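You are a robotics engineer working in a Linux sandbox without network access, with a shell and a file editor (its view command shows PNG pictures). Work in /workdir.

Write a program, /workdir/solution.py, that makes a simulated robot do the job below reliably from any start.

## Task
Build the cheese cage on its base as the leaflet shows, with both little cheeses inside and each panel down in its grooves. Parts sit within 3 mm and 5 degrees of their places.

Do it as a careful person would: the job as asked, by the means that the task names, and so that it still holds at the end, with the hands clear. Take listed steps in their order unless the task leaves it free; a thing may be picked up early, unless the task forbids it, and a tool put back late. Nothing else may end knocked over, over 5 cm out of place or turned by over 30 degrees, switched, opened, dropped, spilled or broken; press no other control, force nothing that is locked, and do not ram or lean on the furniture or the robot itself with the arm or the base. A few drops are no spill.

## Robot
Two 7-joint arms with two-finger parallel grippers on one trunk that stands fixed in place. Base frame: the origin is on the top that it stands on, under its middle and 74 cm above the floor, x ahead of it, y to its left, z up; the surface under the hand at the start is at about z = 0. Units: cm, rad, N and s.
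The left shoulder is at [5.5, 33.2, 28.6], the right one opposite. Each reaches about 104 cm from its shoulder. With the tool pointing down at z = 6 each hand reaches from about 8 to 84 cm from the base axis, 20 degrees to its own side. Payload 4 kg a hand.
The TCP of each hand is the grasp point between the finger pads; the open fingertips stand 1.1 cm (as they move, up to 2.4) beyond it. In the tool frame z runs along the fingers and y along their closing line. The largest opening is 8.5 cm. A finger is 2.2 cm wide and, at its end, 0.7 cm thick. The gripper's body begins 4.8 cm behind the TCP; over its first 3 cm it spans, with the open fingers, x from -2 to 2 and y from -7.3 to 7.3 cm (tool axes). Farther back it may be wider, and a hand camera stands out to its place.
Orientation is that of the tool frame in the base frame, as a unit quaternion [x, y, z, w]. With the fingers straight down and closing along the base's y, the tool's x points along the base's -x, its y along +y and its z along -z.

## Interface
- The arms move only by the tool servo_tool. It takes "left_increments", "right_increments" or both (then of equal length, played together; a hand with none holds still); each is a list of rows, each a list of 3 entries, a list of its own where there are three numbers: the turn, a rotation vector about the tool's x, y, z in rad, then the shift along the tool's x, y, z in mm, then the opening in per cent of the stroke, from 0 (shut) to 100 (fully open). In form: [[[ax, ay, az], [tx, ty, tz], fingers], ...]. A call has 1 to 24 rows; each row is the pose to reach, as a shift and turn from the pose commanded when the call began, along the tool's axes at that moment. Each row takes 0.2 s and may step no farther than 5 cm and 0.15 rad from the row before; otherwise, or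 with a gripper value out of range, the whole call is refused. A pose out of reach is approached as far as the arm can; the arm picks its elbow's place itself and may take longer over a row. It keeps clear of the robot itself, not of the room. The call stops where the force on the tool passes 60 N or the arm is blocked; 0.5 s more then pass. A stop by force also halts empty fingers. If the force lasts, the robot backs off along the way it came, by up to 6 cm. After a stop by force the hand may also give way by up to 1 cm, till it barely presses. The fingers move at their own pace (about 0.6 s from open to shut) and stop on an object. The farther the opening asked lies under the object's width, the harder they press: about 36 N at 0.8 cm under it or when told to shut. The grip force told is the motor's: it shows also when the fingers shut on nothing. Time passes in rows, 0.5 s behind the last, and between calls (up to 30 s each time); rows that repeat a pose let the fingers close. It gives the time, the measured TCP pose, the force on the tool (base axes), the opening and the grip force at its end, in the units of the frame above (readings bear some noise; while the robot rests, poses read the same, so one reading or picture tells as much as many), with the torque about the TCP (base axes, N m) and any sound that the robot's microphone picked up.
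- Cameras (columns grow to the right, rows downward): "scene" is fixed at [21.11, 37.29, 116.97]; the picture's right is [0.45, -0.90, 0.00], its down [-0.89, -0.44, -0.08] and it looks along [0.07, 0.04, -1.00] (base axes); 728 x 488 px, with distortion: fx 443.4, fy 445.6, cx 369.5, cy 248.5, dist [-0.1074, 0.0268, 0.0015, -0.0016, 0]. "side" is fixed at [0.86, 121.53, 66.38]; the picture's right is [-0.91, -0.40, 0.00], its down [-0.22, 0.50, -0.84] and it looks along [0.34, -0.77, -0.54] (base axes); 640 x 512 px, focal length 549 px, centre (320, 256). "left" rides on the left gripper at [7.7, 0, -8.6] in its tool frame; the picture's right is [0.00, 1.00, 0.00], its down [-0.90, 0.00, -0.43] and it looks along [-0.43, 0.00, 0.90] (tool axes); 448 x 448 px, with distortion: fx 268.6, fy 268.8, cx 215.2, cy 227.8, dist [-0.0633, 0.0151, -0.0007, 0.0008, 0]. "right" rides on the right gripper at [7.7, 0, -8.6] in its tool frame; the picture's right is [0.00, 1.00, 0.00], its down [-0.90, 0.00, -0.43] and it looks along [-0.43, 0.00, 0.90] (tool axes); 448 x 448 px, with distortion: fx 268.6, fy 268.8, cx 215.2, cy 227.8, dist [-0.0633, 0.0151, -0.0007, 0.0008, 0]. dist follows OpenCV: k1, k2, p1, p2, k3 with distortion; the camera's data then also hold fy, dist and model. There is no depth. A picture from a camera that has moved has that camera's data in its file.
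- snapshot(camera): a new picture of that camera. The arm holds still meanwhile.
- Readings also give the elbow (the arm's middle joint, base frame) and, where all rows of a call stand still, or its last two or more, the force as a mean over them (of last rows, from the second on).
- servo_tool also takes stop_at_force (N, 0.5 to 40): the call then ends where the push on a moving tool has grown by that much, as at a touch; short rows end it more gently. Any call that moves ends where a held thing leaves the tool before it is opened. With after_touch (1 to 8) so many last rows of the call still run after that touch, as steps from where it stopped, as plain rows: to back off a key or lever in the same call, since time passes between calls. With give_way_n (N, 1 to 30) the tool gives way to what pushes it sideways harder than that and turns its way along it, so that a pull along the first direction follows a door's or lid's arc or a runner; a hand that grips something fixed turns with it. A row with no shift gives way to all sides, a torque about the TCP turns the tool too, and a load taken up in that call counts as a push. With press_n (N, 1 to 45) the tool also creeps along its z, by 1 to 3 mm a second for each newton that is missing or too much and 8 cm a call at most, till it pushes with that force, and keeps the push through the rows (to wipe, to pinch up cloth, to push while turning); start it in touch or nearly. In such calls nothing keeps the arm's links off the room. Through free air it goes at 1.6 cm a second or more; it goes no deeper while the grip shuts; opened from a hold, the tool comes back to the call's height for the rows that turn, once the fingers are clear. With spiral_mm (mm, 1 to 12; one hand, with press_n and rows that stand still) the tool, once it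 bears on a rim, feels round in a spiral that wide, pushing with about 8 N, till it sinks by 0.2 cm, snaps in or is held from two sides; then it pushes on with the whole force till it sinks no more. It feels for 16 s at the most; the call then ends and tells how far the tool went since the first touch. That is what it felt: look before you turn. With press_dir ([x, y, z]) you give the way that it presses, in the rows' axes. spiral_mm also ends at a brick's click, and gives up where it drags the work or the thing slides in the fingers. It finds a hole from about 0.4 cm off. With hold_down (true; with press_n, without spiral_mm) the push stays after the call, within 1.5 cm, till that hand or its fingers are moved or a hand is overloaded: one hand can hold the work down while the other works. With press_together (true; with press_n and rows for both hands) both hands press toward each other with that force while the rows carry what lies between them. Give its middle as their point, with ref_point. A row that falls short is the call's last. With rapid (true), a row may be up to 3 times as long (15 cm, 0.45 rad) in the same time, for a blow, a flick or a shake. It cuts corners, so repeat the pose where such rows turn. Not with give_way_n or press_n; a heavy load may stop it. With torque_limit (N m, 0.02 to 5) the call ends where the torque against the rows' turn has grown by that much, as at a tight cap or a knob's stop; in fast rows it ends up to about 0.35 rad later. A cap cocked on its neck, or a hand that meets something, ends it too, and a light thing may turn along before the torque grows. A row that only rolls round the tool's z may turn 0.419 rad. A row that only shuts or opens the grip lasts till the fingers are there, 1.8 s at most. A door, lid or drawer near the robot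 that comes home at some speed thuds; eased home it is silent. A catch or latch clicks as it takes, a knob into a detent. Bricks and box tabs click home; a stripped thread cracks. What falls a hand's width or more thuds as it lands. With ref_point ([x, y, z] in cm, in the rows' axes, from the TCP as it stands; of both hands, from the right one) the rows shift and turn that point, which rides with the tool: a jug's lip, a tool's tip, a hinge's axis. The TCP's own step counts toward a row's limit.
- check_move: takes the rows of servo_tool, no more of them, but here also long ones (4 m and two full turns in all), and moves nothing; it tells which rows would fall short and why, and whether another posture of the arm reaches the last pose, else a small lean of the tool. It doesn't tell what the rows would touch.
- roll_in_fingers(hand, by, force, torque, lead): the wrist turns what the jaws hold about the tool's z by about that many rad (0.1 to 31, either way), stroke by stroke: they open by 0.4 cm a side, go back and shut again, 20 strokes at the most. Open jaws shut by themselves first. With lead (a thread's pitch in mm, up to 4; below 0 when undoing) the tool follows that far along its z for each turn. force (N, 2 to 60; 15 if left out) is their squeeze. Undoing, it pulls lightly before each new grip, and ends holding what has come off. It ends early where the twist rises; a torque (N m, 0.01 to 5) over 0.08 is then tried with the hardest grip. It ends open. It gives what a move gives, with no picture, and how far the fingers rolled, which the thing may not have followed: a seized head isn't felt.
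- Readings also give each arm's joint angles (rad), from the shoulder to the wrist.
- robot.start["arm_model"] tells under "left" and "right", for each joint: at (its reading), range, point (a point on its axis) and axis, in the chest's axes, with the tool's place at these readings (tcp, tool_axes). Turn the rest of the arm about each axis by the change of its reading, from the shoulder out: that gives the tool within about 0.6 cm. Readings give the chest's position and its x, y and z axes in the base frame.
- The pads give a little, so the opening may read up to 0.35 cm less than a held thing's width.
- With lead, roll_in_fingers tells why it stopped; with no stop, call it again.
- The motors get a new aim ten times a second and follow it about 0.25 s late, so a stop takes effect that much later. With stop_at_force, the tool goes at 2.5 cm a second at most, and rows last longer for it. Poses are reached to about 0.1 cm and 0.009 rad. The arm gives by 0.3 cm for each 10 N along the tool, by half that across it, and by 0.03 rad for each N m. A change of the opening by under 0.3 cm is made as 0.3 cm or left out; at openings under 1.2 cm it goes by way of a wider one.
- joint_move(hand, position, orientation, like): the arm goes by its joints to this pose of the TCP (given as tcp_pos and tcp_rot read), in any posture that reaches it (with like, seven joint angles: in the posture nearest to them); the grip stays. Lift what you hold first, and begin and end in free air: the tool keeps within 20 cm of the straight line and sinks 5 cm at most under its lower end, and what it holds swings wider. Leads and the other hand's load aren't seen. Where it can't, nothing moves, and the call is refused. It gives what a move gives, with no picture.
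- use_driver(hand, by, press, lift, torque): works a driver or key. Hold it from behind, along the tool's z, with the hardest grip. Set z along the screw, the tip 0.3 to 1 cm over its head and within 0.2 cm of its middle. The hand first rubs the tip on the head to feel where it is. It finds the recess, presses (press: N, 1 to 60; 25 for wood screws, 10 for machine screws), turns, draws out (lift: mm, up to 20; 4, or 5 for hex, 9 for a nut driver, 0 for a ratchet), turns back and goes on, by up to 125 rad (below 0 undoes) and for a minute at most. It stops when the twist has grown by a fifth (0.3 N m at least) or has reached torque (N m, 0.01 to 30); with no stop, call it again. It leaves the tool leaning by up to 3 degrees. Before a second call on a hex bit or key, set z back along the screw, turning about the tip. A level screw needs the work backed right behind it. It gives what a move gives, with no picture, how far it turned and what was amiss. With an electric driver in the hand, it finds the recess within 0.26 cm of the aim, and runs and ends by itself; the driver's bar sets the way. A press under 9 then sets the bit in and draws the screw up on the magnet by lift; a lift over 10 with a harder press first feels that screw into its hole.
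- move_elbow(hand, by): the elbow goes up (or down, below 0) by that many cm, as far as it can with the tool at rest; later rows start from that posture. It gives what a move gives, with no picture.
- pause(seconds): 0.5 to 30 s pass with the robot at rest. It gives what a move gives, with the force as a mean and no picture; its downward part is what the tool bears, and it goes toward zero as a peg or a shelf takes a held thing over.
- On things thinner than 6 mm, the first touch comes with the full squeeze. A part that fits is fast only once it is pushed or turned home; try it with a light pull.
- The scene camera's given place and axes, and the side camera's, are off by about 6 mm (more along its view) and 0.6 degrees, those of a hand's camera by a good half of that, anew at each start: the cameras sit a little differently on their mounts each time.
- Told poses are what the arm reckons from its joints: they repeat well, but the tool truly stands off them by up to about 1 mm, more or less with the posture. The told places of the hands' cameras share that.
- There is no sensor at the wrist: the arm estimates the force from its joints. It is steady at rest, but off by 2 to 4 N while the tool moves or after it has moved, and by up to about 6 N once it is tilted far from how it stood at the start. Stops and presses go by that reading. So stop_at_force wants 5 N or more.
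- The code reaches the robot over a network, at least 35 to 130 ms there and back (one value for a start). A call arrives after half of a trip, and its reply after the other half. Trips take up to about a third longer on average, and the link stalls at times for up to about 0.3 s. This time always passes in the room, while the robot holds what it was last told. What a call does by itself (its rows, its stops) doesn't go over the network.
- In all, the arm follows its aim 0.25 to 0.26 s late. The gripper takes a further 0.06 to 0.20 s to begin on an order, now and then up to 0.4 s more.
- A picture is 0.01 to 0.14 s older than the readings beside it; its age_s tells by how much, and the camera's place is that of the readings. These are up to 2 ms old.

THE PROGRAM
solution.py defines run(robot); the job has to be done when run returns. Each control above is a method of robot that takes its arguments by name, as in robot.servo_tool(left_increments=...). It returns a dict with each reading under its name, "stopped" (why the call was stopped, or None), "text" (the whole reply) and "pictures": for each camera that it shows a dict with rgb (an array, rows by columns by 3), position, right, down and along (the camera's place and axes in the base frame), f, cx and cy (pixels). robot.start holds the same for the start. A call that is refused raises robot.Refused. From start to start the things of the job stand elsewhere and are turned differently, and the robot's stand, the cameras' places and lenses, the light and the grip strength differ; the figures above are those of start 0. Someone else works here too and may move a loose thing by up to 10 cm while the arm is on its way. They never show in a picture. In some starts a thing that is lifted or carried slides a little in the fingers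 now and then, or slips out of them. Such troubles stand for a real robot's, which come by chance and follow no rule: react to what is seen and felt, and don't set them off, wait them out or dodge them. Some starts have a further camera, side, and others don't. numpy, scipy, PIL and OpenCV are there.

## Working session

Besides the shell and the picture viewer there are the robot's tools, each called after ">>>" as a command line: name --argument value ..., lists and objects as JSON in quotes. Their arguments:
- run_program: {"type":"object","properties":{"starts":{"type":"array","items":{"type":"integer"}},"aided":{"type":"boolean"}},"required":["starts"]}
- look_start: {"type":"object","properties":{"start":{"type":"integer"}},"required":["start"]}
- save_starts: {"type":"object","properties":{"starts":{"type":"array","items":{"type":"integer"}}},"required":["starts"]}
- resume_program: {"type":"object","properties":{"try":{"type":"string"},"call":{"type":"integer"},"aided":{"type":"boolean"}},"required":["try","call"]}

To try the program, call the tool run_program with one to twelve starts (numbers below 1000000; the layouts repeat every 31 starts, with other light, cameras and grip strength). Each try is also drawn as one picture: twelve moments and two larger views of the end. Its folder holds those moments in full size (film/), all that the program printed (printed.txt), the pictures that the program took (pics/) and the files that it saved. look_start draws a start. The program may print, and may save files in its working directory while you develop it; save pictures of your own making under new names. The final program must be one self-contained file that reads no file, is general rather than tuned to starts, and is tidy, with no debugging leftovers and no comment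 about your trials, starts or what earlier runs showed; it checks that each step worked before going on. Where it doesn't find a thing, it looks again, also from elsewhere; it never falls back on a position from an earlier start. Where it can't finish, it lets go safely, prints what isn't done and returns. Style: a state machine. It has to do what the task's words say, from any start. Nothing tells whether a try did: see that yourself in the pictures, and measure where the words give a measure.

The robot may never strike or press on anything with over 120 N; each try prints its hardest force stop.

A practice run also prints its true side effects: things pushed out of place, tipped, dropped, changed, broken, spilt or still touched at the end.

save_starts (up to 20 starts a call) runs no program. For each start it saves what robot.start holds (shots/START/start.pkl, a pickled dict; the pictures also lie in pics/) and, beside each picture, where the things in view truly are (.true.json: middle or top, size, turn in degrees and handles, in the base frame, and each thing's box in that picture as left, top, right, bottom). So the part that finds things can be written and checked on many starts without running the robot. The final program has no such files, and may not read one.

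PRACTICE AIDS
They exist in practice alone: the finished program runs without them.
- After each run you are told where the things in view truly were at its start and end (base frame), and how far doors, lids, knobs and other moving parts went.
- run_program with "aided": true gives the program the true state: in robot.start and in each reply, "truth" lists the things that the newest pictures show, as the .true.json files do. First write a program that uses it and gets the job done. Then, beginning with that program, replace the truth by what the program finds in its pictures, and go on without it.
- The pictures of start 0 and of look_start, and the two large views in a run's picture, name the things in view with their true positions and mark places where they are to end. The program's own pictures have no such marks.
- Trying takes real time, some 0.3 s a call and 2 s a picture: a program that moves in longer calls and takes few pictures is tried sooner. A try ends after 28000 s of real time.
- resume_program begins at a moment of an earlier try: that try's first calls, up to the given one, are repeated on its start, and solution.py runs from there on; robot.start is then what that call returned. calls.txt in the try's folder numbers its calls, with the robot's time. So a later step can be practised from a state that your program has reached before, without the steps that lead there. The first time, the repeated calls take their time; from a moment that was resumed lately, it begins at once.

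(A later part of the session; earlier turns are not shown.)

>>> run_program --starts '[330,331,332,333,334,335,336,337,338,339,340]' --aided false

```text
start 330: the program ran to its end; ended at 740 s after 434 calls; force stops 0; side effects: none; picture: runs/052_start330/film.png
truly, at the start (base frame, cm): cheese cage base middle [44.2, 3.1, 1.6], turned -107.0 degrees; grooved post middle [18.4, -23.5, 6.6], turned 17.0 degrees; grooved post middle [24.1, -21.8, 6.6], turned 17.0 degrees; grooved post middle [29.9, -20.0, 6.6], turned 17.0 degrees; grooved post middle [35.6, -18.3, 6.6], turned 17.0 degrees; draining block middle [14.2, -6.5, 0.9], turned -32.0 degrees; little cheese middle [44.7, -27.2, 1.1], turned 67.0 degrees; little cheese middle [86.1, -1.0, 1.1], turned -136.0 degrees; long gauze panel middle [72.9, -17.0, 5.6], turned 89.0 degrees; long gauze panel middle [68.5, -17.0, 5.6], turned 89.0 degrees; short gauze panel middle [64.1, -16.9, 5.6], turned 89.0 degrees; short gauze panel middle [59.7, -16.9, 5.6], turned 89.0 degrees; cage roof middle [20.8, 10.4, 2.7], turned -5.0 degrees; leaflet middle [52.0, 31.7, 13.3], turned 1.0 degrees; panel holder middle [66.3, -17.0, 1.1], turned 89.0 degrees; post holder middle [27.0, -20.9, 1.2], turned 17.0 degrees
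truly, at the end (base frame, cm): cheese cage base middle [44.2, 3.1, 1.6], turned -107.0 degrees; grooved post middle [41.1, 11.8, 6.8], turned -108.0 degrees; grooved post middle [47.2, -5.7, 6.8], turned 73.0 degrees; grooved post middle [51.6, 8.5, 6.8], turned 163.0 degrees; grooved post middle [36.7, -2.4, 6.8], turned -17.0 degrees; draining block middle [44.2, 3.0, 3.5], turned 73.0 degrees; little cheese middle [45.0, 5.8, 4.9], turned 65.0 degrees; little cheese middle [43.3, 0.4, 4.9], turned 147.0 degrees; long gauze panel middle [39.0, 4.7, 7.6], turned 73.0 degrees; long gauze panel middle [49.3, 1.4, 7.6], turned 73.0 degrees; short gauze panel middle [46.3, 10.1, 7.6], turned 162.0 degrees; short gauze panel middle [42.1, -4.0, 7.6], turned 163.0 degrees; cage roof middle [44.1, 3.1, 14.2], turned -107.0 degrees; leaflet middle [15.0, 58.1, 13.3], turned 180.0 degrees
The cheese cage is built.

start 331: the program ran to its end; ended at 722 s after 416 calls; force stops 0; side effects: none; picture: runs/052_start331/film.png
truly, at the start (base frame, cm): cheese cage base middle [28.6, 48.2, 1.6], turned -178.0 degrees; grooved post middle [5.6, 74.3, 6.6], turned -90.0 degrees; grooved post middle [5.6, 68.3, 6.6], turned -90.0 degrees; grooved post middle [5.6, 62.3, 6.6], turned -90.0 degrees; grooved post middle [5.7, 56.3, 6.6], turned -90.0 degrees; draining block middle [30.1, 78.2, 0.9], turned -92.0 degrees; little cheese middle [44.7, 40.3, 1.1], turned -132.0 degrees; little cheese middle [40.9, 27.1, 1.1], turned -121.0 degrees; long gauze panel middle [23.0, 20.5, 5.6], turned 2.0 degrees; long gauze panel middle [22.8, 24.9, 5.6], turned 2.0 degrees; short gauze panel middle [22.6, 29.3, 5.6], turned 2.0 degrees; short gauze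 panel middle [22.5, 33.7, 5.6], turned 2.0 degrees; cage roof middle [50.0, 72.5, 2.7], turned 178.0 degrees; leaflet middle [60.2, 39.8, 13.3], turned -89.0 degrees; oak stave middle [26.3, -14.3, 5.2], turned -90.0 degrees; small beech board middle [19.0, 6.0, 0.4], turned -90.0 degrees
truly, at the end (base frame, cm): cheese cage base middle [28.6, 48.2, 1.6], turned -178.0 degrees; grooved post middle [21.3, 42.3, 6.8], turned 2.0 degrees; grooved post middle [35.8, 54.0, 6.8], turned -178.0 degrees; grooved post middle [36.2, 43.0, 6.8], turned 92.0 degrees; grooved post middle [20.8, 53.3, 6.8], turned -87.0 degrees; draining block middle [28.5, 48.2, 3.5], turned -177.0 degrees; little cheese middle [31.5, 48.4, 4.9], turned -11.0 degrees; little cheese middle [25.7, 48.1, 4.9], turned -135.0 degrees; long gauze panel middle [28.8, 42.6, 7.6], turned 2.0 degrees; long gauze panel middle [28.3, 53.7, 7.6], turned 2.0 degrees; short gauze panel middle [36.0, 48.4, 7.6], turned 92.0 degrees; short gauze panel middle [21.1, 47.8, 7.6], turned 92.0 degrees; cage roof middle [28.6, 48.1, 14.2], turned -178.0 degrees; post holder middle [5.6, 65.3, 1.2], turned -90.0 degrees
The cheese cage is built.

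start 332: the program ran to its end; ended at 755 s after 421 calls; force stops 0; side effects: none; picture: runs/052_start332/film.png
truly, at the start (base frame, cm): cheese cage base middle [44.0, -11.7, 1.6], turned -2.0 degrees; grooved post middle [6.4, -13.5, 6.6], turned -6.0 degrees; grooved post middle [12.4, -14.1, 6.6], turned -6.0 degrees; grooved post middle [18.3, -14.8, 6.6], turned -6.0 degrees; grooved post middle [24.3, -15.4, 6.6], turned -6.0 degrees; draining block middle [13.8, -2.7, 0.9], turned 172.0 degrees; little cheese middle [89.3, -21.0, 1.1], turned 50.0 degrees; little cheese middle [70.6, -22.8, 1.1], turned -17.0 degrees; long gauze panel middle [72.8, -3.7, 5.6], turned 100.0 degrees; long gauze panel middle [68.4, -4.5, 5.6], turned 100.0 degrees; short gauze panel middle [64.1, -5.2, 5.6], turned 100.0 degrees; short gauze panel middle [59.7, -5.9, 5.6], turned 100.0 degrees; cage roof middle [19.9, 17.4, 2.7], turned -9.0 degrees; leaflet middle [57.4, 27.9, 13.3], turned 9.0 degrees; panel holder middle [66.2, -4.8, 1.1], turned 100.0 degrees
truly, at the end (base frame, cm): cheese cage base middle [44.0, -11.7, 1.6], turned -2.0 degrees; grooved post middle [51.3, -17.5, 6.8], turned 88.0 degrees; grooved post middle [51.6, -6.5, 6.8], turned 178.0 degrees; grooved post middle [36.7, -6.0, 6.8], turned -92.0 degrees; grooved post middle [36.4, -17.0, 6.8], turned -2.0 degrees; draining block middle [43.9, -11.7, 3.5], turned 178.0 degrees; little cheese middle [41.2, -11.6, 4.9], turned 168.0 degrees; little cheese middle [46.9, -11.9, 4.9], turned -34.0 degrees; long gauze panel middle [43.8, -17.1, 7.6], turned 178.0 degrees; long gauze panel middle [44.2, -6.3, 7.6], turned 178.0 degrees; short gauze panel middle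 [36.6, -11.5, 7.6], turned 88.0 degrees; short gauze panel middle [51.4, -12.0, 7.6], turned 88.0 degrees; cage roof middle [44.1, -11.7, 14.2], turned 178.0 degrees; leaflet middle [15.0, 58.1, 13.3], turned 180.0 degrees
The cheese cage is built.

start 333: the program ran to its end; ended at 870 s after 526 calls; force stops 0; side effects: none; picture: runs/052_start333/film.png
truly, at the start (base frame, cm): cheese cage base middle [44.6, -14.3, 1.6], turned -82.0 degrees; grooved post middle [10.1, -22.2, 6.6], turned 22.0 degrees; grooved post middle [15.6, -19.9, 6.6], turned 22.0 degrees; grooved post middle [21.2, -17.6, 6.6], turned 22.0 degrees; grooved post middle [26.7, -15.3, 6.6], turned 22.0 degrees; draining block middle [26.6, -3.1, 0.9], turned 5.0 degrees; little cheese middle [85.7, -24.7, 1.1], turned 84.0 degrees; little cheese middle [74.6, -2.0, 1.1], turned -84.0 degrees; long gauze panel middle [71.2, -17.4, 5.6], turned 87.0 degrees; long gauze panel middle [66.8, -17.2, 5.6], turned 87.0 degrees; short gauze panel middle [62.4, -17.0, 5.6], turned 87.0 degrees; short gauze panel middle [58.0, -16.8, 5.6], turned 87.0 degrees; cage roof middle [24.4, 16.3, 2.7], turned 25.0 degrees; leaflet middle [64.0, 15.4, 13.3], turned 8.0 degrees; panel holder middle [64.6, -17.1, 1.1], turned 87.0 degrees; post holder middle [18.4, -18.7, 1.2], turned 22.0 degrees
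truly, at the end (base frame, cm): cheese cage base middle [44.6, -14.3, 1.6], turned -82.0 degrees; grooved post middle [49.1, -6.2, 6.8], turned -173.0 degrees; grooved post middle [51.0, -21.0, 6.8], turned 97.0 degrees; grooved post middle [38.2, -7.6, 6.8], turned -83.0 degrees; grooved post middle [40.2, -22.4, 6.8], turned 8.0 degrees; draining block middle [44.6, -14.3, 3.5], turned -82.0 degrees; little cheese middle [45.1, -17.1, 4.9], turned 137.0 degrees; little cheese middle [44.2, -11.4, 4.9], turned -121.0 degrees; long gauze panel middle [39.2, -15.0, 7.6], turned 98.0 degrees; long gauze panel middle [50.0, -13.6, 7.6], turned 97.0 degrees; short gauze panel middle [43.8, -6.8, 7.6], turned -172.0 degrees; short gauze panel middle [45.5, -21.6, 7.6], turned -173.0 degrees; cage roof middle [44.7, -14.3, 14.2], turned -83.0 degrees; leaflet middle [15.0, 58.1, 13.3], turned 180.0 degrees
The cheese cage is built.

start 334: the program ran to its end; ended at 775 s after 431 calls; force stops 0; side effects: none; picture: runs/052_start334/film.png
truly, at the start (base frame, cm): cheese cage base middle [33.7, 41.0, 1.6], turned -99.0 degrees; grooved post middle [10.4, 74.5, 6.6], turned -54.0 degrees; grooved post middle [13.9, 69.7, 6.6], turned -54.0 degrees; grooved post middle [17.5, 64.9, 6.6], turned -54.0 degrees; grooved post middle [21.1, 60.0, 6.6], turned -54.0 degrees; draining block middle [32.8, 69.2, 0.9], turned -71.0 degrees; little cheese middle [13.0, 7.8, 1.9], turned -154.0 degrees; little cheese middle [32.0, 3.6, 1.1], turned -93.0 degrees; long gauze panel middle [32.2, 12.6, 5.6], turned 5.0 degrees; long gauze panel middle [31.9, 17.0, 5.6], turned 5.0 degrees; short gauze panel middle [31.5, 21.4, 5.6], turned 5.0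 degrees; short gauze panel middle [31.1, 25.8, 5.6], turned 5.0 degrees; cage roof middle [64.0, 60.0, 2.7], turned -91.0 degrees; leaflet middle [56.2, 25.9, 13.3], turned -90.0 degrees; panel holder middle [31.7, 19.2, 1.1], turned 5.0 degrees; oak stave middle [31.3, -19.3, 5.2], turned -90.0 degrees
truly, at the end (base frame, cm): cheese cage base middle [33.7, 40.9, 1.6], turned -99.0 degrees; grooved post middle [37.9, 32.7, 6.8], turned 81.0 degrees; grooved post middle [27.1, 34.4, 6.8], turned -9.0 degrees; grooved post middle [40.3, 47.5, 6.8], turned 172.0 degrees; grooved post middle [29.4, 49.2, 6.8], turned -99.0 degrees; draining block middle [33.7, 40.8, 3.5], turned -99.0 degrees; little cheese middle [33.3, 38.1, 4.9], turned -13.0 degrees; little cheese middle [34.2, 43.8, 4.9], turned -27.0 degrees; long gauze panel middle [28.3, 41.7, 7.6], turned 81.0 degrees; long gauze panel middle [39.1, 40.0, 7.6], turned 81.0 degrees; short gauze panel middle [34.8, 48.3, 7.6], turned 171.0 degrees; short gauze panel middle [32.5, 33.6, 7.6], turned -9.0 degrees; cage roof middle [33.7, 41.0, 14.2], turned -99.0 degrees
The cheese cage is built.

start 335: the program ran to its end; ended at 899 s after 511 calls; force stops 0; side effects: none; picture: runs/052_start335/film.png
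truly, at the start (base frame, cm): cheese cage base middle [43.5, -10.5, 1.6], turned -79.0 degrees; grooved post middle [11.2, -15.9, 6.6], turned 10.0 degrees; grooved post middle [17.1, -14.9, 6.6], turned 10.0 degrees; grooved post middle [23.0, -13.9, 6.6], turned 10.0 degrees; grooved post middle [28.9, -12.9, 6.6], turned 10.0 degrees; draining block middle [17.1, -4.1, 0.9], turned 1.0 degrees; little cheese middle [63.3, 3.6, 1.1], turned -151.0 degrees; little cheese middle [93.4, -17.5, 1.5], turned 172.0 degrees; long gauze panel middle [71.7, -19.0, 5.6], turned 72.0 degrees; long gauze panel middle [67.5, -17.6, 5.6], turned 72.0 degrees; short gauze panel middle [63.3, -16.3, 5.6], turned 72.0 degrees; short gauze panel middle [59.1, -15.0, 5.6], turned 72.0 degrees; cage roof middle [19.8, 15.2, 2.7], turned 29.0 degrees; leaflet middle [56.8, 29.1, 13.3], turned 10.0 degrees; panel holder middle [65.4, -17.0, 1.1], turned 72.0 degrees
truly, at the end (base frame, cm): cheese cage base middle [43.5, -10.4, 1.6], turned -79.0 degrees; grooved post middle [47.3, -2.1, 6.8], turned -169.0 degrees; grooved post middle [50.3, -16.7, 6.8], turned 101.0 degrees; grooved post middle [36.5, -4.2, 6.8], turned -79.0 degrees; grooved post middle [39.5, -18.9, 6.8], turned 11.0 degrees; draining block middle [43.6, -10.5, 3.5], turned -78.0 degrees; little cheese middle [44.0, -13.2, 4.9], turned 176.0 degrees; little cheese middle [43.0, -7.8, 4.9], turned 76.0 degrees; long gauze panel middle [48.7, -9.4, 7.6], turned 101.0 degrees; long gauze panel middle [38.0, -11.5, 7.6], turned 102.0 degrees; short gauze panel middle [41.9, -3.2, 7.6], turned -169.0 degrees; short gauze panel middle [44.9, -17.8, 7.6], turned 12.0 degrees; cage roof middle [43.5, -10.5, 14.2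], turned -79.0 degrees; leaflet middle [15.0, 58.1, 13.3], turned 180.0 degrees
grasp: the draining block is not where it was
The cheese cage is built.

start 336: the program ran to its end; ended at 984 s after 503 calls; force stops 0; side effects: none; picture: runs/052_start336/film.png
truly, at the start (base frame, cm): cheese cage base middle [33.6, 38.2, 1.6], turned -173.0 degrees; grooved post middle [14.6, 72.1, 6.6], turned -89.0 degrees; grooved post middle [14.6, 66.1, 6.6], turned -89.0 degrees; grooved post middle [14.7, 60.1, 6.6], turned -89.0 degrees; grooved post middle [14.8, 54.1, 6.6], turned -89.0 degrees; draining block middle [29.7, 61.8, 0.9], turned -63.0 degrees; little cheese middle [24.0, 3.7, 1.6], turned -149.0 degrees; little cheese middle [44.0, 1.9, 1.1], turned -51.0 degrees; long gauze panel middle [23.5, 11.5, 5.6], turned 3.0 degrees; long gauze panel middle [23.3, 15.8, 5.6], turned 3.0 degrees; short gauze panel middle [23.0, 20.2, 5.6], turned 3.0 degrees; short gauze panel middle [22.8, 24.6, 5.6], turned 3.0 degrees; cage roof middle [51.6, 65.9, 2.7], turned -37.0 degrees; small beech board middle [28.4, 0.4, 0.4], turned -90.0 degrees; oak stave middle [31.3, -19.3, 5.2], turned -90.0 degrees; panel holder middle [23.2, 18.0, 1.1], turned 3.0 degrees
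truly, at the end (base frame, cm): cheese cage base middle [33.6, 38.2, 1.6], turned -173.0 degrees; grooved post middle [26.9, 31.8, 6.8], turned 8.0 degrees; grooved post middle [40.3, 44.6, 6.8], turned -173.0 degrees; grooved post middle [41.8, 33.7, 6.8], turned 98.0 degrees; grooved post middle [25.5, 42.7, 6.8], turned -83.0 degrees; draining block middle [33.6, 38.3, 3.5], turned -172.0 degrees; little cheese middle [36.4, 38.6, 4.9], turned -69.0 degrees; little cheese middle [30.9, 37.8, 4.9], turned 46.0 degrees; long gauze panel middle [32.9, 43.6, 7.6], turned 7.0 degrees; long gauze panel middle [34.3, 32.8, 7.6], turned 7.0 degrees; short gauze panel middle [41.0, 39.1, 7.6], turned 97.0 degrees; short gauze panel middle [26.2, 37.3, 7.6], turned -83.0 degrees; cage roof middle [33.7, 38.3, 14.2], turned 8.0 degrees; post holder middle [14.7, 63.1, 1.2], turned -89.0 degrees
carry: the left arm stopped (left hand): the held thing left the tool; the commanded pose is now the measured one
The cheese cage is built.

start 337: the program ran to its end; ended at 1249 s after 689 calls; force stops 0; side effects: none; picture: runs/052_start337/film.png
truly, at the start (base frame, cm): cheese cage base middle [25.7, 30.6, 1.6], turned -19.0 degrees; grooved post middle [15.1, 64.2, 6.6], turned -67.0 degrees; grooved post middle [17.5, 58.7, 6.6], turned -67.0 degrees; grooved post middle [19.8, 53.2, 6.6], turned -67.0 degrees; grooved post middle [22.1, 47.6, 6.6], turned -67.0 degrees; draining block middle [38.2, 54.0, 0.9], turned -76.0 degrees; little cheese middle [11.9, -9.0, 1.1], turned 113.0 degrees; little cheese middle [33.2, -16.7, 1.9], turned 0.0 degrees; long gauze panel middle [24.4, 2.0, 5.6], turned -4.0 degrees; long gauze panel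 middle [24.7, 6.4, 5.6], turned -4.0 degrees; short gauze panel middle [25.0, 10.8, 5.6], turned -4.0 degrees; short gauze panel middle [25.3, 15.2, 5.6], turned -4.0 degrees; cage roof middle [61.9, 57.9, 2.7], turned -14.0 degrees; panel holder middle [24.8, 8.6, 1.1], turned -4.0 degrees; leaflet middle [59.6, 16.0, 13.3], turned -76.0 degrees; small beech board middle [32.1, -12.9, 0.4], turned -100.0 degrees
truly, at the end (base frame, cm): cheese cage base middle [25.7, 30.6, 1.6], turned -19.0 degrees; grooved post middle [15.1, 64.2, 6.6], turned -67.0 degrees; grooved post middle [17.5, 58.7, 6.6], turned -67.0 degrees; grooved post middle [19.8, 53.2, 6.6], turned -67.0 degrees; grooved post middle [22.1, 47.6, 6.6], turned -67.0 degrees; draining block middle [25.7, 30.7, 3.5], turned 161.0 degrees; little cheese middle [11.9, -9.0, 1.1], turned 113.0 degrees; little cheese middle [28.4, 29.7, 4.9], turned 56.0 degrees; long gauze panel middle [24.4, 2.0, 5.6], turned -4.0 degrees; long gauze panel middle [24.7, 6.4, 5.6], turned -4.0 degrees; short gauze panel middle [25.0, 10.8, 5.6], turned -4.0 degrees; short gauze panel middle [25.3, 15.2, 5.6], turned -4.0 degrees; cage roof middle [61.9, 57.9, 2.7], turned -14.0 degrees
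choose: there is no way to put a cheese in place
choose: there is no way to put a cheese in place
choose: there is no way to put a cheese in place
choose: there is no way to put a cheese in place
choose: there is no way to put a cheese in place
choose: there is no way to put a cheese in place
choose: there is no way to put a cheese in place
choose: there is no way to put a cheese in place
choose: there is no way to put a cheese in place
Not in place: cheese, post, post, post, post, long panel, long panel, short panel, short panel, roof.

start 338: the program ran to its end; ended at 796 s after 455 calls; force stops 0; side effects: none; picture: runs/052_start338/film.png
truly, at the start (base frame, cm): cheese cage base middle [20.0, 61.3, 1.6], turned -12.0 degrees; grooved post middle [1.8, 95.5, 6.6], turned -64.0 degrees; grooved post middle [4.4, 90.1, 6.6], turned -64.0 degrees; grooved post middle [7.1, 84.7, 6.6], turned -64.0 degrees; grooved post middle [9.8, 79.3, 6.6], turned -64.0 degrees; draining block middle [21.8, 78.8, 0.9], turned -91.0 degrees; little cheese middle [24.9, 22.0, 1.1], turned 78.0 degrees; little cheese middle [8.4, 10.1, 1.1], turned -96.0 degrees; long gauze panel middle [22.1, 32.0, 5.6], turned 8.0 degrees; long gauze panel middle [21.5, 36.4, 5.6], turned 8.0 degrees; short gauze panel middle [21.0, 40.7, 5.6], turned 8.0 degrees; short gauze panel middle [20.4, 45.1, 5.6], turned 8.0 degrees; cage roof middle [43.8, 84.1, 2.7], turned -105.0 degrees; leaflet middle [52.8, 43.7, 13.3], turned -101.0 degrees; leaflet middle [54.9, -4.0, 13.3], turned -90.0 degrees; oak stave middle [21.3, 0.7, 5.2], turned -90.0 degrees
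truly, at the end (base frame, cm): cheese cage base middle [20.0, 61.3, 1.6], turned -12.0 degrees; grooved post middle [26.2, 54.4, 6.8], turned 78.0 degrees; grooved post middle [28.5, 65.1, 6.8], turned 168.0 degrees; grooved post middle [13.9, 68.3, 6.8], turned -101.0 degrees; grooved post middle [11.6, 57.5, 6.8], turned -12.0 degrees; draining block middle [20.0, 61.3, 3.5], turned 168.0 degrees; little cheese middle [22.7, 60.9, 4.9], turned 65.0 degrees; long gauze panel middle [21.2, 66.7, 7.6], turned 168.0 degrees; long gauze panel middle [19.0, 56.0, 7.6], turned -12.0 degrees; short gauze panel middle [12.8, 62.8, 7.6], turned 78.0 degrees; short gauze panel middle [27.3, 59.8, 7.6], turned 78.0 degrees; cage roof middle [20.1, 61.4, 14.2], turned -12.0 degrees
The cheese cage is built.

start 339: the program ran to its end; ended at 726 s after 420 calls; force stops 0; side effects: none; picture: runs/052_start339/film.png
truly, at the start (base frame, cm): cheese cage base middle [32.9, 30.5, 1.6], turned 177.0 degrees; grooved post middle [28.3, 64.3, 6.6], turned -91.0 degrees; grooved post middle [28.2, 58.3, 6.6], turned -91.0 degrees; grooved post middle [28.0, 52.3, 6.6], turned -91.0 degrees; grooved post middle [27.9, 46.3, 6.6], turned -91.0 degrees; draining block middle [16.3, 46.3, 0.9], turned -95.0 degrees; little cheese middle [15.6, -9.1, 1.6], turned -88.0 degrees; little cheese middle [15.3, 17.6, 1.1], turned -102.0 degrees; long gauze panel middle [31.9, 3.6, 5.6], turned -6.0 degrees; long gauze panel middle [32.4, 8.0, 5.6], turned -6.0 degrees; short gauze panel middle [32.9, 12.3, 5.6], turned -6.0 degrees; short gauze panel middle [33.4, 16.7, 5.6], turned -6.0 degrees; cage roof middle [45.7, 58.8, 2.7], turned -70.0 degrees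; panel holder middle [32.6, 10.1, 1.1], turned -6.0 degrees; post holder middle [28.1, 55.3, 1.2], turned -91.0 degrees; small beech board middle [15.6, -1.1, 0.4], turned -123.0 degrees
truly, at the end (base frame, cm): cheese cage base middle [32.9, 30.5, 1.6], turned 177.0 degrees; grooved post middle [25.2, 25.4, 6.8], turned -3.0 degrees; grooved post middle [40.7, 35.7, 6.8], turned 177.0 degrees; grooved post middle [40.1, 24.7, 6.8], turned 87.0 degrees; grooved post middle [25.7, 36.4, 6.8], turned -93.0 degrees; draining block middle [33.0, 30.5, 3.5], turned 178.0 degrees; little cheese middle [35.8, 30.5, 4.9], turned -57.0 degrees; little cheese middle [30.1, 30.7, 4.9], turned -44.0 degrees; long gauze panel middle [32.6, 25.1, 7.6], turned -3.0 degrees; long gauze panel middle [33.2, 36.1, 7.6], turned -3.0 degrees; short gauze panel middle [40.4, 30.1, 7.6], turned 87.0 degrees; short gauze panel middle [25.5, 31.0, 7.6], turned 88.0 degrees; cage roof middle [32.9, 30.6, 14.2], turned 177.0 degrees
The cheese cage is built.

start 340: the program ran to its end; ended at 718 s after 413 calls; force stops 0; side effects: none; picture: runs/052_start340/film.png
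truly, at the start (base frame, cm): cheese cage base middle [43.1, -8.9, 1.6], turned -93.0 degrees; grooved post middle [12.0, -18.8, 6.6], turned 16.0 degrees; grooved post middle [17.8, -17.2, 6.6], turned 16.0 degrees; grooved post middle [23.5, -15.5, 6.6], turned 16.0 degrees; grooved post middle [29.3, -13.9, 6.6], turned 16.0 degrees; draining block middle [16.5, -2.9, 0.9], turned 2.0 degrees; little cheese middle [82.2, 3.5, 1.7], turned -54.0 degrees; little cheese middle [94.7, -15.7, 1.1], turned -112.0 degrees; long gauze panel middle [70.4, -7.8, 5.6], turned 93.0 degrees; long gauze panel middle [66.0, -8.1, 5.6], turned 93.0 degrees; short gauze panel middle [61.6, -8.3, 5.6], turned 93.0 degrees; short gauze panel middle [57.2, -8.6, 5.6], turned 93.0 degrees; cage roof middle [22.0, 14.5, 2.7], turned 27.0 degrees; leaflet middle [64.6, 20.9, 13.3], turned -3.0 degrees; panel holder middle [63.8, -8.2, 1.1], turned 93.0 degrees; post holder middle [20.6, -16.4, 1.2], turned 16.0 degrees
truly, at the end (base frame, cm): cheese cage base middle [43.1, -8.9, 1.6], turned -93.0 degrees; grooved post middle [48.1, -16.6, 6.8], turned 87.0 degrees; grooved post middle [49.0, -1.7, 6.8], turned 177.0 degrees; grooved post middle [38.0, -1.2, 6.8], turned -93.0 degrees; grooved post middle [37.2, -16.0, 6.8], turned -3.0 degrees; draining block middle [43.1, -8.8, 3.5], turned -93.0 degrees; little cheese middle [42.9, -11.7, 4.9], turned -47.0 degrees; little cheese middle [43.3, -6.1, 4.9], turned -160.0 degrees; long gauze panel middle [48.6, -9.2, 7.6], turned 87.0 degrees; long gauze panel middle [37.6, -8.6, 7.6], turned 87.0 degrees; short gauze panel middle [43.5, -1.4, 7.6], turned -3.0 degrees; short gauze panel middle [42.6, -16.3, 7.6], turned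 -3.0 degrees; cage roof middle [43.1, -9.0, 14.2], turned 87.0 degrees; leaflet middle [15.0, 58.1, 13.3], turned 180.0 degrees
The cheese cage is built.
```

View /workdir/runs/052_start337/film.png

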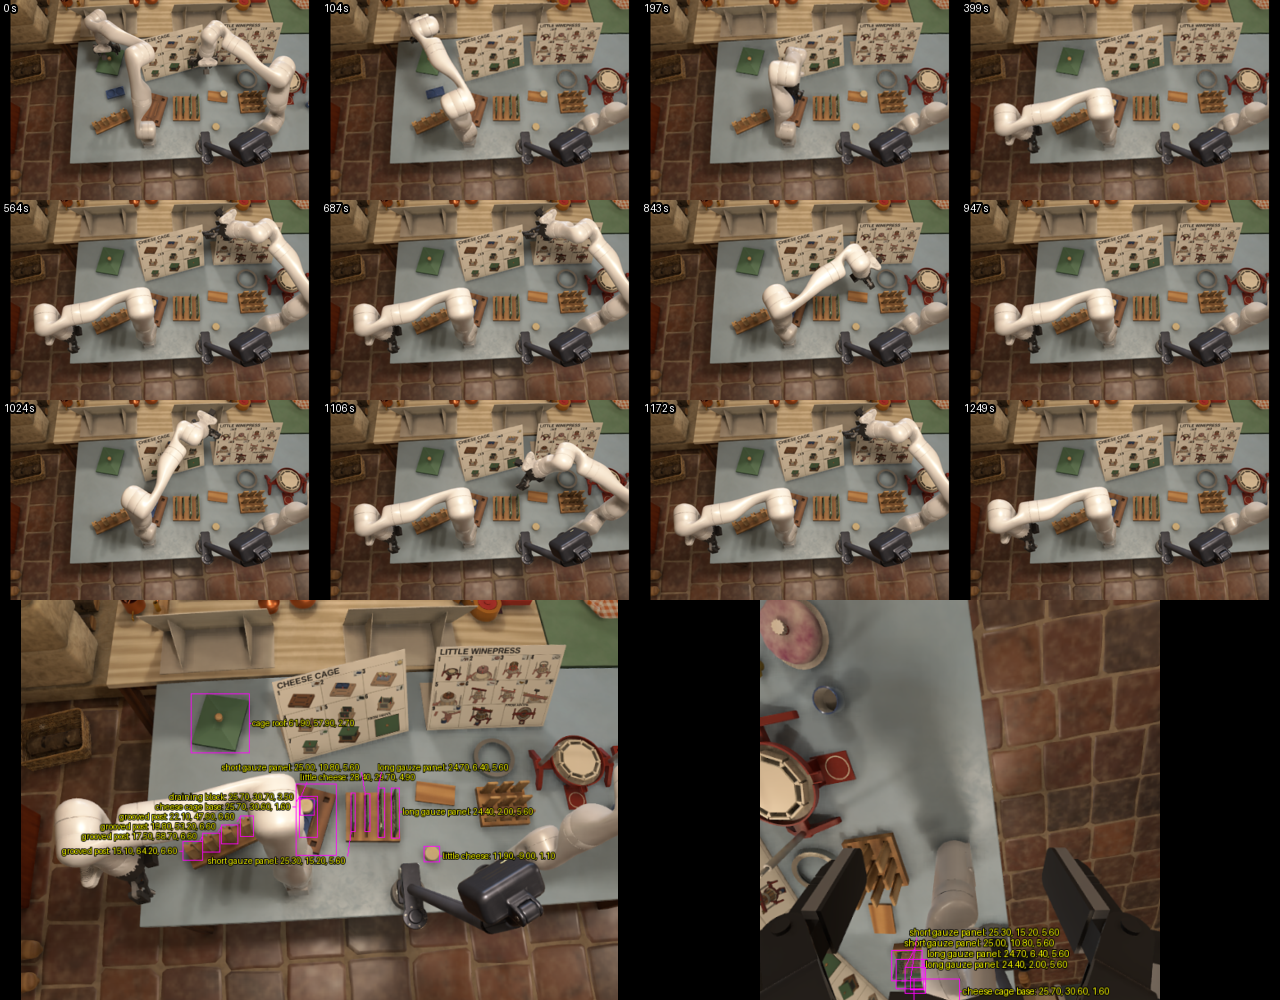

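```bash
cd /workdir/w; wc -l src/*; cat src/70_job.py | head -420
```

```text
   213 src/10_geometry.py
    15 src/15_log.py
    76 src/20_shapes.py
   158 src/30_arm.py
   300 src/40_vision.py
   402 src/50_finding.py
   295 src/60_hand.py
   807 src/70_job.py
  2266 total

# ----------------------------------------------------------------------------- the job

CARRY_HEIGHT = 15.5
STAND_OFF = 9.0
HOVER = 2.8
SEATED = (0.1, 0.1, 0.03, 0.004, 0.004, 0.03)
PATIENCE = 8
NUDGES = [(0, 0), (0, 0), (0, 0.15), (0, -0.15), (0.15, 0), (-0.15, 0), (0, 0.28), (0, -0.28)]
# Where the hands look from: the arm's turn outward and the wrist's bend; the second set is for a second look.
OUTLOOKS = [[(1.25, 1.55), (0.8, 1.0), (0.2, 1.6), (0.0, 1.0), (-0.8, 1.55), (-0.65, 0.9)],
            [(1.6, 1.25), (0.7, 1.4), (0.4, 1.15), (-0.3, 1.3), (-0.3, 0.8), (-1.1, 1.3)]]


class Kind:
    """How one kind of part is held and where it goes.

    width: what the jaws shut on; spare: how much wider they open; depth: how far below the part's top they reach;
    yaws, lean: the tool's turns about the part's axis, and its most about the closing line;
    asides: how far off the part's axis the pads may hold it; turns: the part's own turns that look alike;
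    flips: whether it looks alike upside down; engage: how far it sinks into its place;
    ups: which of its axes may point up when it is laid down for another grip.
    """

    def __init__(self, name, shape, places, engage, width, spare, depth, yaws, lean, turns,
                 asides=(), flips=False, ups=()):
        self.name, self.shape, self.places, self.engage = name, shape, places, engage
        self.width, self.depth, self.turns = width, depth, turn(Z, np.array(turns))
        self.taking, self.putting = (width, min(width + spare, OPEN)), (width, width + 1)
        body = shape.solids[0].middle
        self.ends = shift(body) @ turn(X, HALVES[:1 + (shape is not ROOF)]) @ shift(-body)
        self.flips = self.ends[:1 + flips]
        rests = [turn(Z, yaw) @ lie @ shift(-shape.middle) for up in ups for yaw in (0, math.pi / 4)
                 for lie in SQUARE_TURNS if lie[2, :3] @ up > 0.5]
        self.rests = [raised(rest, -move(rest, shape.corners)[:, 2].min()) for rest in rests]
        leans = 0.15 * np.arange(-round(lean / 0.15), round(lean / 0.15) + 1)
        yaw, lean, aside = (grid.ravel() for grid in np.meshgrid(yaws, leans, (0, *asides)))
        across, inset = 0.5 * np.sin(lean), min(0.6 * depth, 1.8) * np.cos(lean)
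        lowest = inset * np.cos(lean) + (1.1 - np.abs(across)) * np.abs(np.sin(lean))
        height = shape.corners[:, 2].max() - depth + lowest
        # In the part's frame: the middles of the pads' hold with z down, and the tool's poses.
        self.pivots = turn(Z, yaw) @ shift(np.c_[aside, 0 * aside, height]) @ POINT_DOWN
        self.grips = self.pivots @ turn(Y, lean) @ shift(np.c_[across, 0 * lean, inset - tip_reach(width)])
        self.grip_costs = 2 * lean ** 2 + 0.3 * np.abs(aside) + 1.5 * (aside != 0)

    def seats(self, place):
        return self.places[place] @ self.turns


def panel_kind(name, shape, places, asides):
    return Kind(name, shape, places, engage=POST_TOP, width=0.6, spare=1.5, depth=2.6,
                yaws=HALVES, lean=1.05, turns=HALVES, asides=asides, flips=True)


# In the leaflet's order.
KINDS = [
    Kind("draining block", BLOCK, [shift(0, 0, BASE_TOP)], engage=0.5, width=5.85, spare=2.0, depth=1.2,
         yaws=HALVES, lean=0.75, turns=HALVES, ups=(Z, X, -X)),
    Kind("cheese", CHEESE, [shift(x, 0, BASE_TOP + DISH_FLOOR) for x in (DISH_X, -DISH_X)], engage=0.8,
         width=4.8, spare=2.2, depth=1.45, yaws=ALL_ROUND, lean=1.2, turns=ALL_ROUND, flips=True, ups=(Z, -Z)),
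    Kind("post", POST, [standing(a * SOCKET[0], b * SOCKET[1], yaw, BASE_TOP)
                        for (a, b), yaw in zip(((-1, -1), (1, -1), (1, 1), (-1, 1)), QUARTERS)], engage=TENON,
         width=2.6, spare=1.5, depth=3.7, yaws=QUARTERS, lean=1.35, turns=[0], asides=(0.9, -0.9),
         ups=(X, Y, -X, -Y)),
    panel_kind("long panel", LONG_PANEL, [shift(0, y, BASE_TOP) for y in (SOCKET[1], -SOCKET[1])], (2, -2, 4, -4)),
    panel_kind("short panel", SHORT_PANEL, [standing(x, 0, math.pi / 2, BASE_TOP) for x in (SOCKET[0], -SOCKET[0])],
               (2, -2)),
    Kind("roof", ROOF, [shift(0, 0, BASE_TOP + POST_TOP - ROOF_RIM)], engage=ROOF_RIM, width=2.6, spare=2.5, depth=2.0,
         yaws=ALL_ROUND, lean=0.6, turns=HALVES, ups=(Z,)),
]


def kind_of(thing):
    return next((kind for kind in KINDS if kind.shape is thing.shape), None)


@dataclasses.dataclass
class Plan:
    """Which hand takes which part (which way up, in which grip, from which carrier and pose on it) to which place.

    With no place, the seat is a pose on the table where the part is laid down for another grip;
    with no pivot either, it is drawn there under the fingertips.
    """
    cost: float
    hand: Hand
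    kind: Kind
    part: Thing
    origin: tuple
    grip: np.ndarray
    pivot: np.ndarray
    place: int
    seat: np.ndarray


def pick_run(shape, pose, grips):
    """The tool's poses for taking a part: standing off, gripping, lifted."""
    at = pose @ grips
    lift = CARRY_HEIGHT - move(pose, shape.corners)[:, 2].min()
    return np.stack([at @ shift(-STAND_OFF * Z), at, raised(at, max(lift, 3))], -3)


def place_run(kind, seats, grips):
    """The tool's poses for putting a part on a seat (given in the base frame): lifted, down."""
    at = seats @ grips
    return np.stack([raised(at, CARRY_HEIGHT - seats[..., 2, 3] - kind.shape.corners[:, 2].min()), at], -3)


class Job:
    """The state machine. Each state is a method that does a step, checks it and returns the next state."""

    def __init__(self, robot):
        self.room = Room(robot)
        self.lost = kit()
        self.base = next(group[0] for group in self.lost if group[0].shape is BASE)
        self.filled = {}
        self.plan = self.hand = self.gauged_by = self.watcher = None
        self.calibrated, self.fallen, self.inspected = set(), {}, {}
        self.views, self.overviews, self.first_views, self.setbacks, self.false_leads = [], [], [], [], []
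        self.troubles = self.misses = 0
        self.puts = collections.Counter()

    def run(self):
        state = self.survey
        while state:
            log(f"[{state.__name__}]", self.plan.kind.name if self.plan else "")
            try:
                state = state()
            except (Trouble, self.room.robot.Refused, ValueError) as trouble:
                print(f"{state.__name__}: {trouble}")
                self.troubles += 1
                state = self.recover if self.troubles <= PATIENCE + 3 else self.report

    # -- helpers

    @property
    def things(self):
        return self.room.things

    def lose(self, thing):
        """Forgets where the thing is, and so all that it carries."""
        group = group_of(thing, self.things)
        self.room.things = [other for other in self.things if other not in group]
        thing.hand_to(None)
        thing.pivot = np.eye(4)
        self.lost.append(group)
        self.inspected.pop(thing, None)
        if thing is self.base:
            self.gauged_by = None

    def doubtful(self):
        """A fallen part that has been found but not looked at from near by, or None."""
        return next((part for part in self.fallen if part in self.things and part not in self.inspected), None)

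    def outward(self, hand, azimuth, bend=None, roll=0.0):
        angles = tucked(azimuth * np.sign(hand.chain.shoulder[1]) * hand.chain.signs[0], roll)
        angles[5] = bend or angles[5]
        return angles

    def park(self, hand):
        goal = self.outward(hand, 1.75, roll=np.clip(hand.angles[6], -2.5, 2.5))
        if np.abs(goal - hand.angles).max() > 0.4:
            hand.travel(goal)

    def rise(self, hand, height):
        if hand.pose[2, 3] < height:
            hand.slide(raised(hand.aim, height - hand.aim[2, 3]))

    def look_round(self, outlooks):
        """Takes pictures of the whole table from high up, with one hand after the other."""
        for hand in sorted(self.room.hands, key=lambda hand: hand is not self.hand):
            self.park(hand)
        self.overviews.append(self.room.overview())
        for hand in self.room.hands:
            for azimuth, bend in outlooks:
                hand.travel(self.outward(hand, azimuth, bend))
                self.views.append(hand.look())
                if hand.load:
                    self.views[-1].blockers.append(Thing("load", hand.load.shape, hand.load.pose))
            self.overviews.append(self.room.overview())
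            self.park(hand)
        for hand in set(self.room.hands) - self.calibrated:
            share = find_seat([view for view in self.views if view.mount is hand.mount])
            log("  seat", hand.side, share)
            if share > 0.6:
                self.calibrated.add(hand)
        for mount in [hand.mount for hand in self.room.hands] + [self.room.scene_mount]:
            mount.learn_hue([view for view in self.views + self.overviews if view.mount is mount])
        return Chart(self.views, self.overviews)

    def seat(self, kind, place, part, seat):
        """Notes that the part sits in that place."""
        part.carrier, part.local, part.pivot = self.base, seat, np.eye(4)
        self.filled[kind, place] = part
        self.fallen.pop(part, None)

    def may_centre(self, part):
        """Whether the part is the cheese at hand, which has play in its dish and can still be set down anew."""
        return part.shape is CHEESE and part is self.plan.part and self.puts[part] < 3

    def near_views(self, hand, part, count):
        """Pictures of a part from that many sides, with that hand; none if it can't get there."""
        self.park(self.room.other(hand))
        self.hand, views, size = hand, [], 1.5 * (part.shape.radius - CHEESE.radius)
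        for _ in range(count):
            poses = facing(hand, part.middle, ALL_ROUND, np.arange(-1.2, 0.7, 0.2), np.add((17, 22, 28), size))
            eyes = (poses @ hand.mount.local)[:, :3, 3]
            sights = unit(eyes - part.middle)
            costs = 4 * (sights[:, 2] - 0.8) ** 2 + 0.06 * length(eyes - part.middle)
            for view in views:
                costs += 3 * count * np.maximum(sights @ unit(view.eye - part.middle) - 0.6, 0)
            posture = self.room.viewpoint(hand, [part], poses, costs)
            if posture is None:
                return []
            hand.travel(posture)
            views.append(hand.look())
        return views

    def likely_poses(self, part, reach):
        """Where a fallen part is most apt to be, within that reach: in a place, or where it was taken from."""
        kind = kind_of(part)
        poses = [self.base.pose @ kind.places[place] for place in self.free_places(kind)]
        if self.plan and self.plan.part is part:
            carrier, local = self.plan.origin
            poses.append(carrier.pose @ local if carrier else local)
        return [pose for pose in poses if length((move(pose, part.shape.middle) - part.middle)[:2]) < reach]

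    def find_fallen(self, part, chart, last_look):
        """Seeks a part all round where it was lost. If little shows at the last look, it may be under that spot."""
        if part.local is None or not (kind_of(part) and self.plan):
            return False
        part.local = lost_at = self.fallen.setdefault(part, part.local)
        leads = np.reshape(self.false_leads[len(self.false_leads) // 3 * 3:], (-1, 1, 3))
        if not len(leads) and any(chart.match(part, pose, self.things) > 0.72 for pose in self.likely_poses(part, 5)):
            return True
        part.local = lost_at

        def allowed(points):
            on_table = self.room.unseen.gaps(np.insert(points * (1, 1, 0), 3, 0, axis=-1)) > -2
            return on_table & (length(points - leads) > 9).all(0)

        views = [view for view in chart.views if view.match(self.first_views)]
        centred, merits = Clues(views, part, self.things, self.first_views).hunt(32, allowed)
        log("  hunt", merits[:3], centred[0][:3, 3])
        under = part.middle.clip((-FAR, -FAR, 0), (FAR, FAR, 6))
        if merits[0] > 0.6 or not allowed(under[None])[0]:
            part.local = centred[0] @ shift(-part.shape.middle)
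        elif last_look:
            part.local = shift(under - part.middle) @ part.local
        else:
            return False
        return True

    def view_of(self, hand, subjects, target, yaws, distances, pitches=np.arange(-0.3, 0.5, 0.15)):
        """Goes where the hand's camera shows the subjects well and takes a picture; None if it can't."""
        posture = self.room.viewpoint(hand, subjects, facing(hand, target, yaws, pitches, distances))
        if posture is None:
            return None
        hand.travel(posture)
        return hand.look()

    def rate(self, hand, runs, widths, ignore, touching=np.inf):
        """The costs of going through each run of poses, the second of which is at the work, and the postures."""
        _, first, index = np.unique(runs.round(3).reshape(len(runs), -1) + 0.0, axis=0,
                                    return_index=True, return_inverse=True)
        runs = runs[first]
        costs = [self.room.crowding(runs[:, 0], hand_balls(OPEN) + (0, 0, 0, 0.8), ignore)]
        for end, share, width in itertools.product({0, runs.shape[1] - 1} - {1}, (0, 0.2, 0.45, 0.7), widths):
            poses = runs[:, 1] + share * (runs[:, end] - runs[:, 1])
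            costs.append(self.room.crowding(poses, hand_balls(width) + (0, 0, 0, 0.7 * share), ignore))
        cost = np.minimum(np.max(costs, axis=0), touching)
        angles, clear = np.zeros(runs.shape[:2] + (7,)), np.isfinite(cost)
        if clear.any():
            angles[clear], strain = self.room.postures(hand, runs[clear], aside=True)
            cost[clear] += strain
        return cost[index.ravel()], angles[index.ravel()]

    def free_places(self, kind):
        return [place for place in range(len(kind.places)) if (kind, place) not in self.filled]

    def plans(self, kind, parts, ignore):
        """The best way for each hand to put each of the parts in each of the free places.

        The things to ignore may be gone by then: ways that they bar now only cost more.
        """
        grips = kind.grips
        for hand in self.room.hands:
            puts = {}
            for place in self.free_places(kind):
                runs = place_run(kind, self.base.pose @ kind.seats(place)[:, None], grips[None]).reshape(-1, 2, 4, 4)
                put, angles = self.rate(hand, runs, kind.putting, ignore)
                puts[place] = put.reshape(-1, len(grips)), angles[:, 0].reshape(-1, len(grips), 7), runs[:, 1]
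            for part, flip in itertools.product(parts, kind.flips):
                runs = pick_run(kind.shape, part.pose @ flip, grips)
                take, angles = self.rate(hand, runs, kind.taking, [part])
                take += kind.grip_costs + 0.06 * np.abs(angles[:, 0] - hand.angles).max(-1)
                take += 0.7 * (hand is not self.hand) - 0.5 * (self.inspected.get(part) is hand)
                take += self.distrust(hand, part, grips)
                rated = [thing for thing in self.things if thing is part or thing not in ignore]
                for place, (put, put_angles, downs) in puts.items():
                    cost = take + put + 0.1 * np.abs(put_angles - angles[:, 2]).max(-1)
                    able = np.isfinite(cost)
                    cost[able] += self.room.crowding(downs[able.ravel()], hand_balls(kind.width), rated).clip(0, 15)
                    s, g = np.unravel_index(cost.argmin(), cost.shape)
                    if np.isfinite(cost[s, g]):
                        yield Plan(cost[s, g], hand, kind, part, (part.carrier, part.local @ flip),
                                   grips[g], kind.pivots[g], place, kind.seats(place)[s])

    def detour(self, kind, part):
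        """A plan to lay a part down so that it can be taken to its place, as it can't from where it lies; or None."""
        rests = [shift(spot) @ rest for spot in self.room.free_spots(self.base.middle) for rest in kind.rests]
        ways = {}
        for hand, end in itertools.product(self.room.hands, kind.ends) if rests else ():
            grips = end @ kind.grips
            take, _ = self.rate(hand, pick_run(kind.shape, part.pose, grips), kind.taking, [part])
            take += self.distrust(hand, part, grips) + 0.2 * kind.grip_costs
            for g in [g for g in np.argsort(take)[:12:2] if np.isfinite(take[g])]:
                put, _ = self.rate(hand, place_run(kind, np.array(rests), grips[g]), kind.putting, [part])
                for k in np.flatnonzero(np.isfinite(put)):
                    plan = Plan(take[g] + put[k], hand, kind, part, (part.carrier, part.local),
                                grips[g], end @ kind.pivots[g], None, rests[k])
                    ways[k] = min(ways.get(k, plan), plan, key=lambda plan: plan.cost)
        laid = {Thing(part.name, part.shape, plan.seat): plan
                for plan in sorted(ways.values(), key=lambda plan: plan.cost)[:24]}
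        onward = min(self.plans(kind, laid, [part]), key=lambda plan: plan.cost + laid[plan.part].cost, default=None)
        return onward and laid[onward.part]

    def taking_cost(self, kind, part, pose):
        """The least cost of taking the part from that pose; 15 if it is hard or impossible."""
        runs = pick_run(kind.shape, pose, (kind.ends[:, None] @ kind.grips).reshape(-1, 4, 4))
        return min(self.rate(hand, runs, kind.taking, [part])[0].min(initial=15) for hand in self.room.hands)

    def rescue(self, kind, part):
        """A plan to draw a part that the fingers can't get round to where they can, or into the open; or None."""
        axis = part.shape.size * np.eye(3)[part.shape.size.argmax()]
        spots = move(part.pose, part.shape.middle + np.outer((0, 0.25, -0.25), axis))
        tops = np.array([spot + 20 * Z * (1 - part.hit(spot + 20 * Z, spot[None])) for spot in spots])
        spot, yaw, lean, cant = (grid.ravel() for grid in
                                 np.meshgrid(range(3), ALL_ROUND, np.arange(-0.9, 1, 0.3), (0, 0.45, -0.45)))
        touches = shift(tops[spot]) @ turn(Z, yaw) @ POINT_DOWN @ turn(Y, lean) @ turn(X, cant)
        touches = touches @ shift(-tip_reach(0) * Z)
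        grips, effort = inverse(part.pose) @ touches, 2 * lean ** 2 + 4 * cant ** 2 + (spot > 0)
        ways, gains = self.room.ways_out(part)
        merits = 0.3 * gains + self.taking_cost(kind, part, part.pose)
        merits -= [self.taking_cost(kind, part, shift(way) @ part.pose) for way in ways]
        best = None
        for k in np.argsort(-merits):
            if merits[k] < 0.15 or best and -merits[k] > best.cost - 1:
                break
            for hand in self.room.hands:
                runs = np.stack([raised(touches, 8), touches, shift(ways[k]) @ touches], 1)
                costs = self.rate(hand, runs, [0], [part])[0] + self.distrust(hand, part, grips) + effort - merits[k]
                if costs.min() < (best.cost if best else np.inf):
                    best = Plan(costs.min(), hand, kind, part, (None, part.local),
                                grips[costs.argmin()], None, None, shift(ways[k]) @ part.pose)
        return best

    def distrust(self, hand, part, grips):
        """An extra cost for grips like those that have failed since a part was last put in place."""
        return sum(3 * (np.einsum("kij,ij->k", grips[:, :3, :3], failed.grip[:3, :3]) > 2.85)
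                   for failed in self.setbacks if failed.hand is hand and failed.part is part)

    def reach(self, run):
        """Goes to the first pose of a run, in a posture that suits all of it."""
        angles, cost = self.room.postures(self.hand, run[None], self.hand.width)
        if not np.isfinite(cost[0]):
            raise Trouble(f"the {self.hand.side} hand can't reach there")
        self.hand.travel(angles[0, 0])
        self.hand.slide(run[0])

    def settle(self, goal, point):
        """Corrects the aim until a point that rides with the tool truly is where the goal has it."""
        for _ in range(4):
            miss = move(goal, point) - move(self.hand.pose, point)
            if length(miss[:2]) < 0.04:
                break
            self.hand.follow([shift(0.8 * miss) @ self.hand.aim])

    def holds(self):
        """Whether the fingers stand as far apart as the part is wide."""
        return -min(0.65, self.plan.kind.width / 2) < self.hand.width - self.plan.kind.width < 0.35

    def keep_hold(self):
        if not self.holds():
            raise Trouble(f"the {self.plan.kind.name} has left the fingers")

    def sight_part(self, reach, swing, favour):
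        """Measures the part to be taken, and its holder. Tells how far it is from where it was thought to be."""
        part, view = self.plan.part, self.hand.look()
        before, holder = part.pose, part.carrier or part
        share, count = follow_up(view, holder, self.things, reach, swing)
        log("  sight", (share, count))
        if count > 10 and share < 0.45:
            self.lose(holder)
            raise Trouble(f"the {holder.name} is not where it was")
        if part.carrier:
            if part.shape is POST:
                poses, play = part.local @ turn(Z, QUARTERS), (0.1, 0.1, 0, 0, 0, 0.02)
            else:
                poses, play = part.local @ turn(X, np.array([0, 0.06, -0.06])), (0.2, 0.05, 0, 0.02, 0, 0.02)
            share, count = fit_best([view], part, self.things, poses, play, favour)
            log("  part", (share, count))
            if count > 25 and share < 0.42:
                self.lose(part)
                raise Trouble(f"a {part.name} is not in its holder")
        log("  at", where(part), "off", apart(part.shape, before, part.pose))
        return apart(part.shape, before, part.pose)

    def sight_load(self, view):
        """Measures the part in the fingers. Tells how far it has slid there."""
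        part = self.plan.part
        self.keep_hold()
        before = part.local
        measure_held(view, part, self.things)
        log("  held", self.hand.width, unscrew(inverse(inverse(self.plan.grip) @ part.pivot) @ part.local @ part.pivot)[[0, 2, 4, 5]],
            "slid", apart(part.shape, before, part.local))
        return apart(part.shape, before, part.local)

    def watch(self):
        """Measures from the other hand how the part hangs over the base. Tells how far that is from the belief."""
        if self.watcher is None:
```

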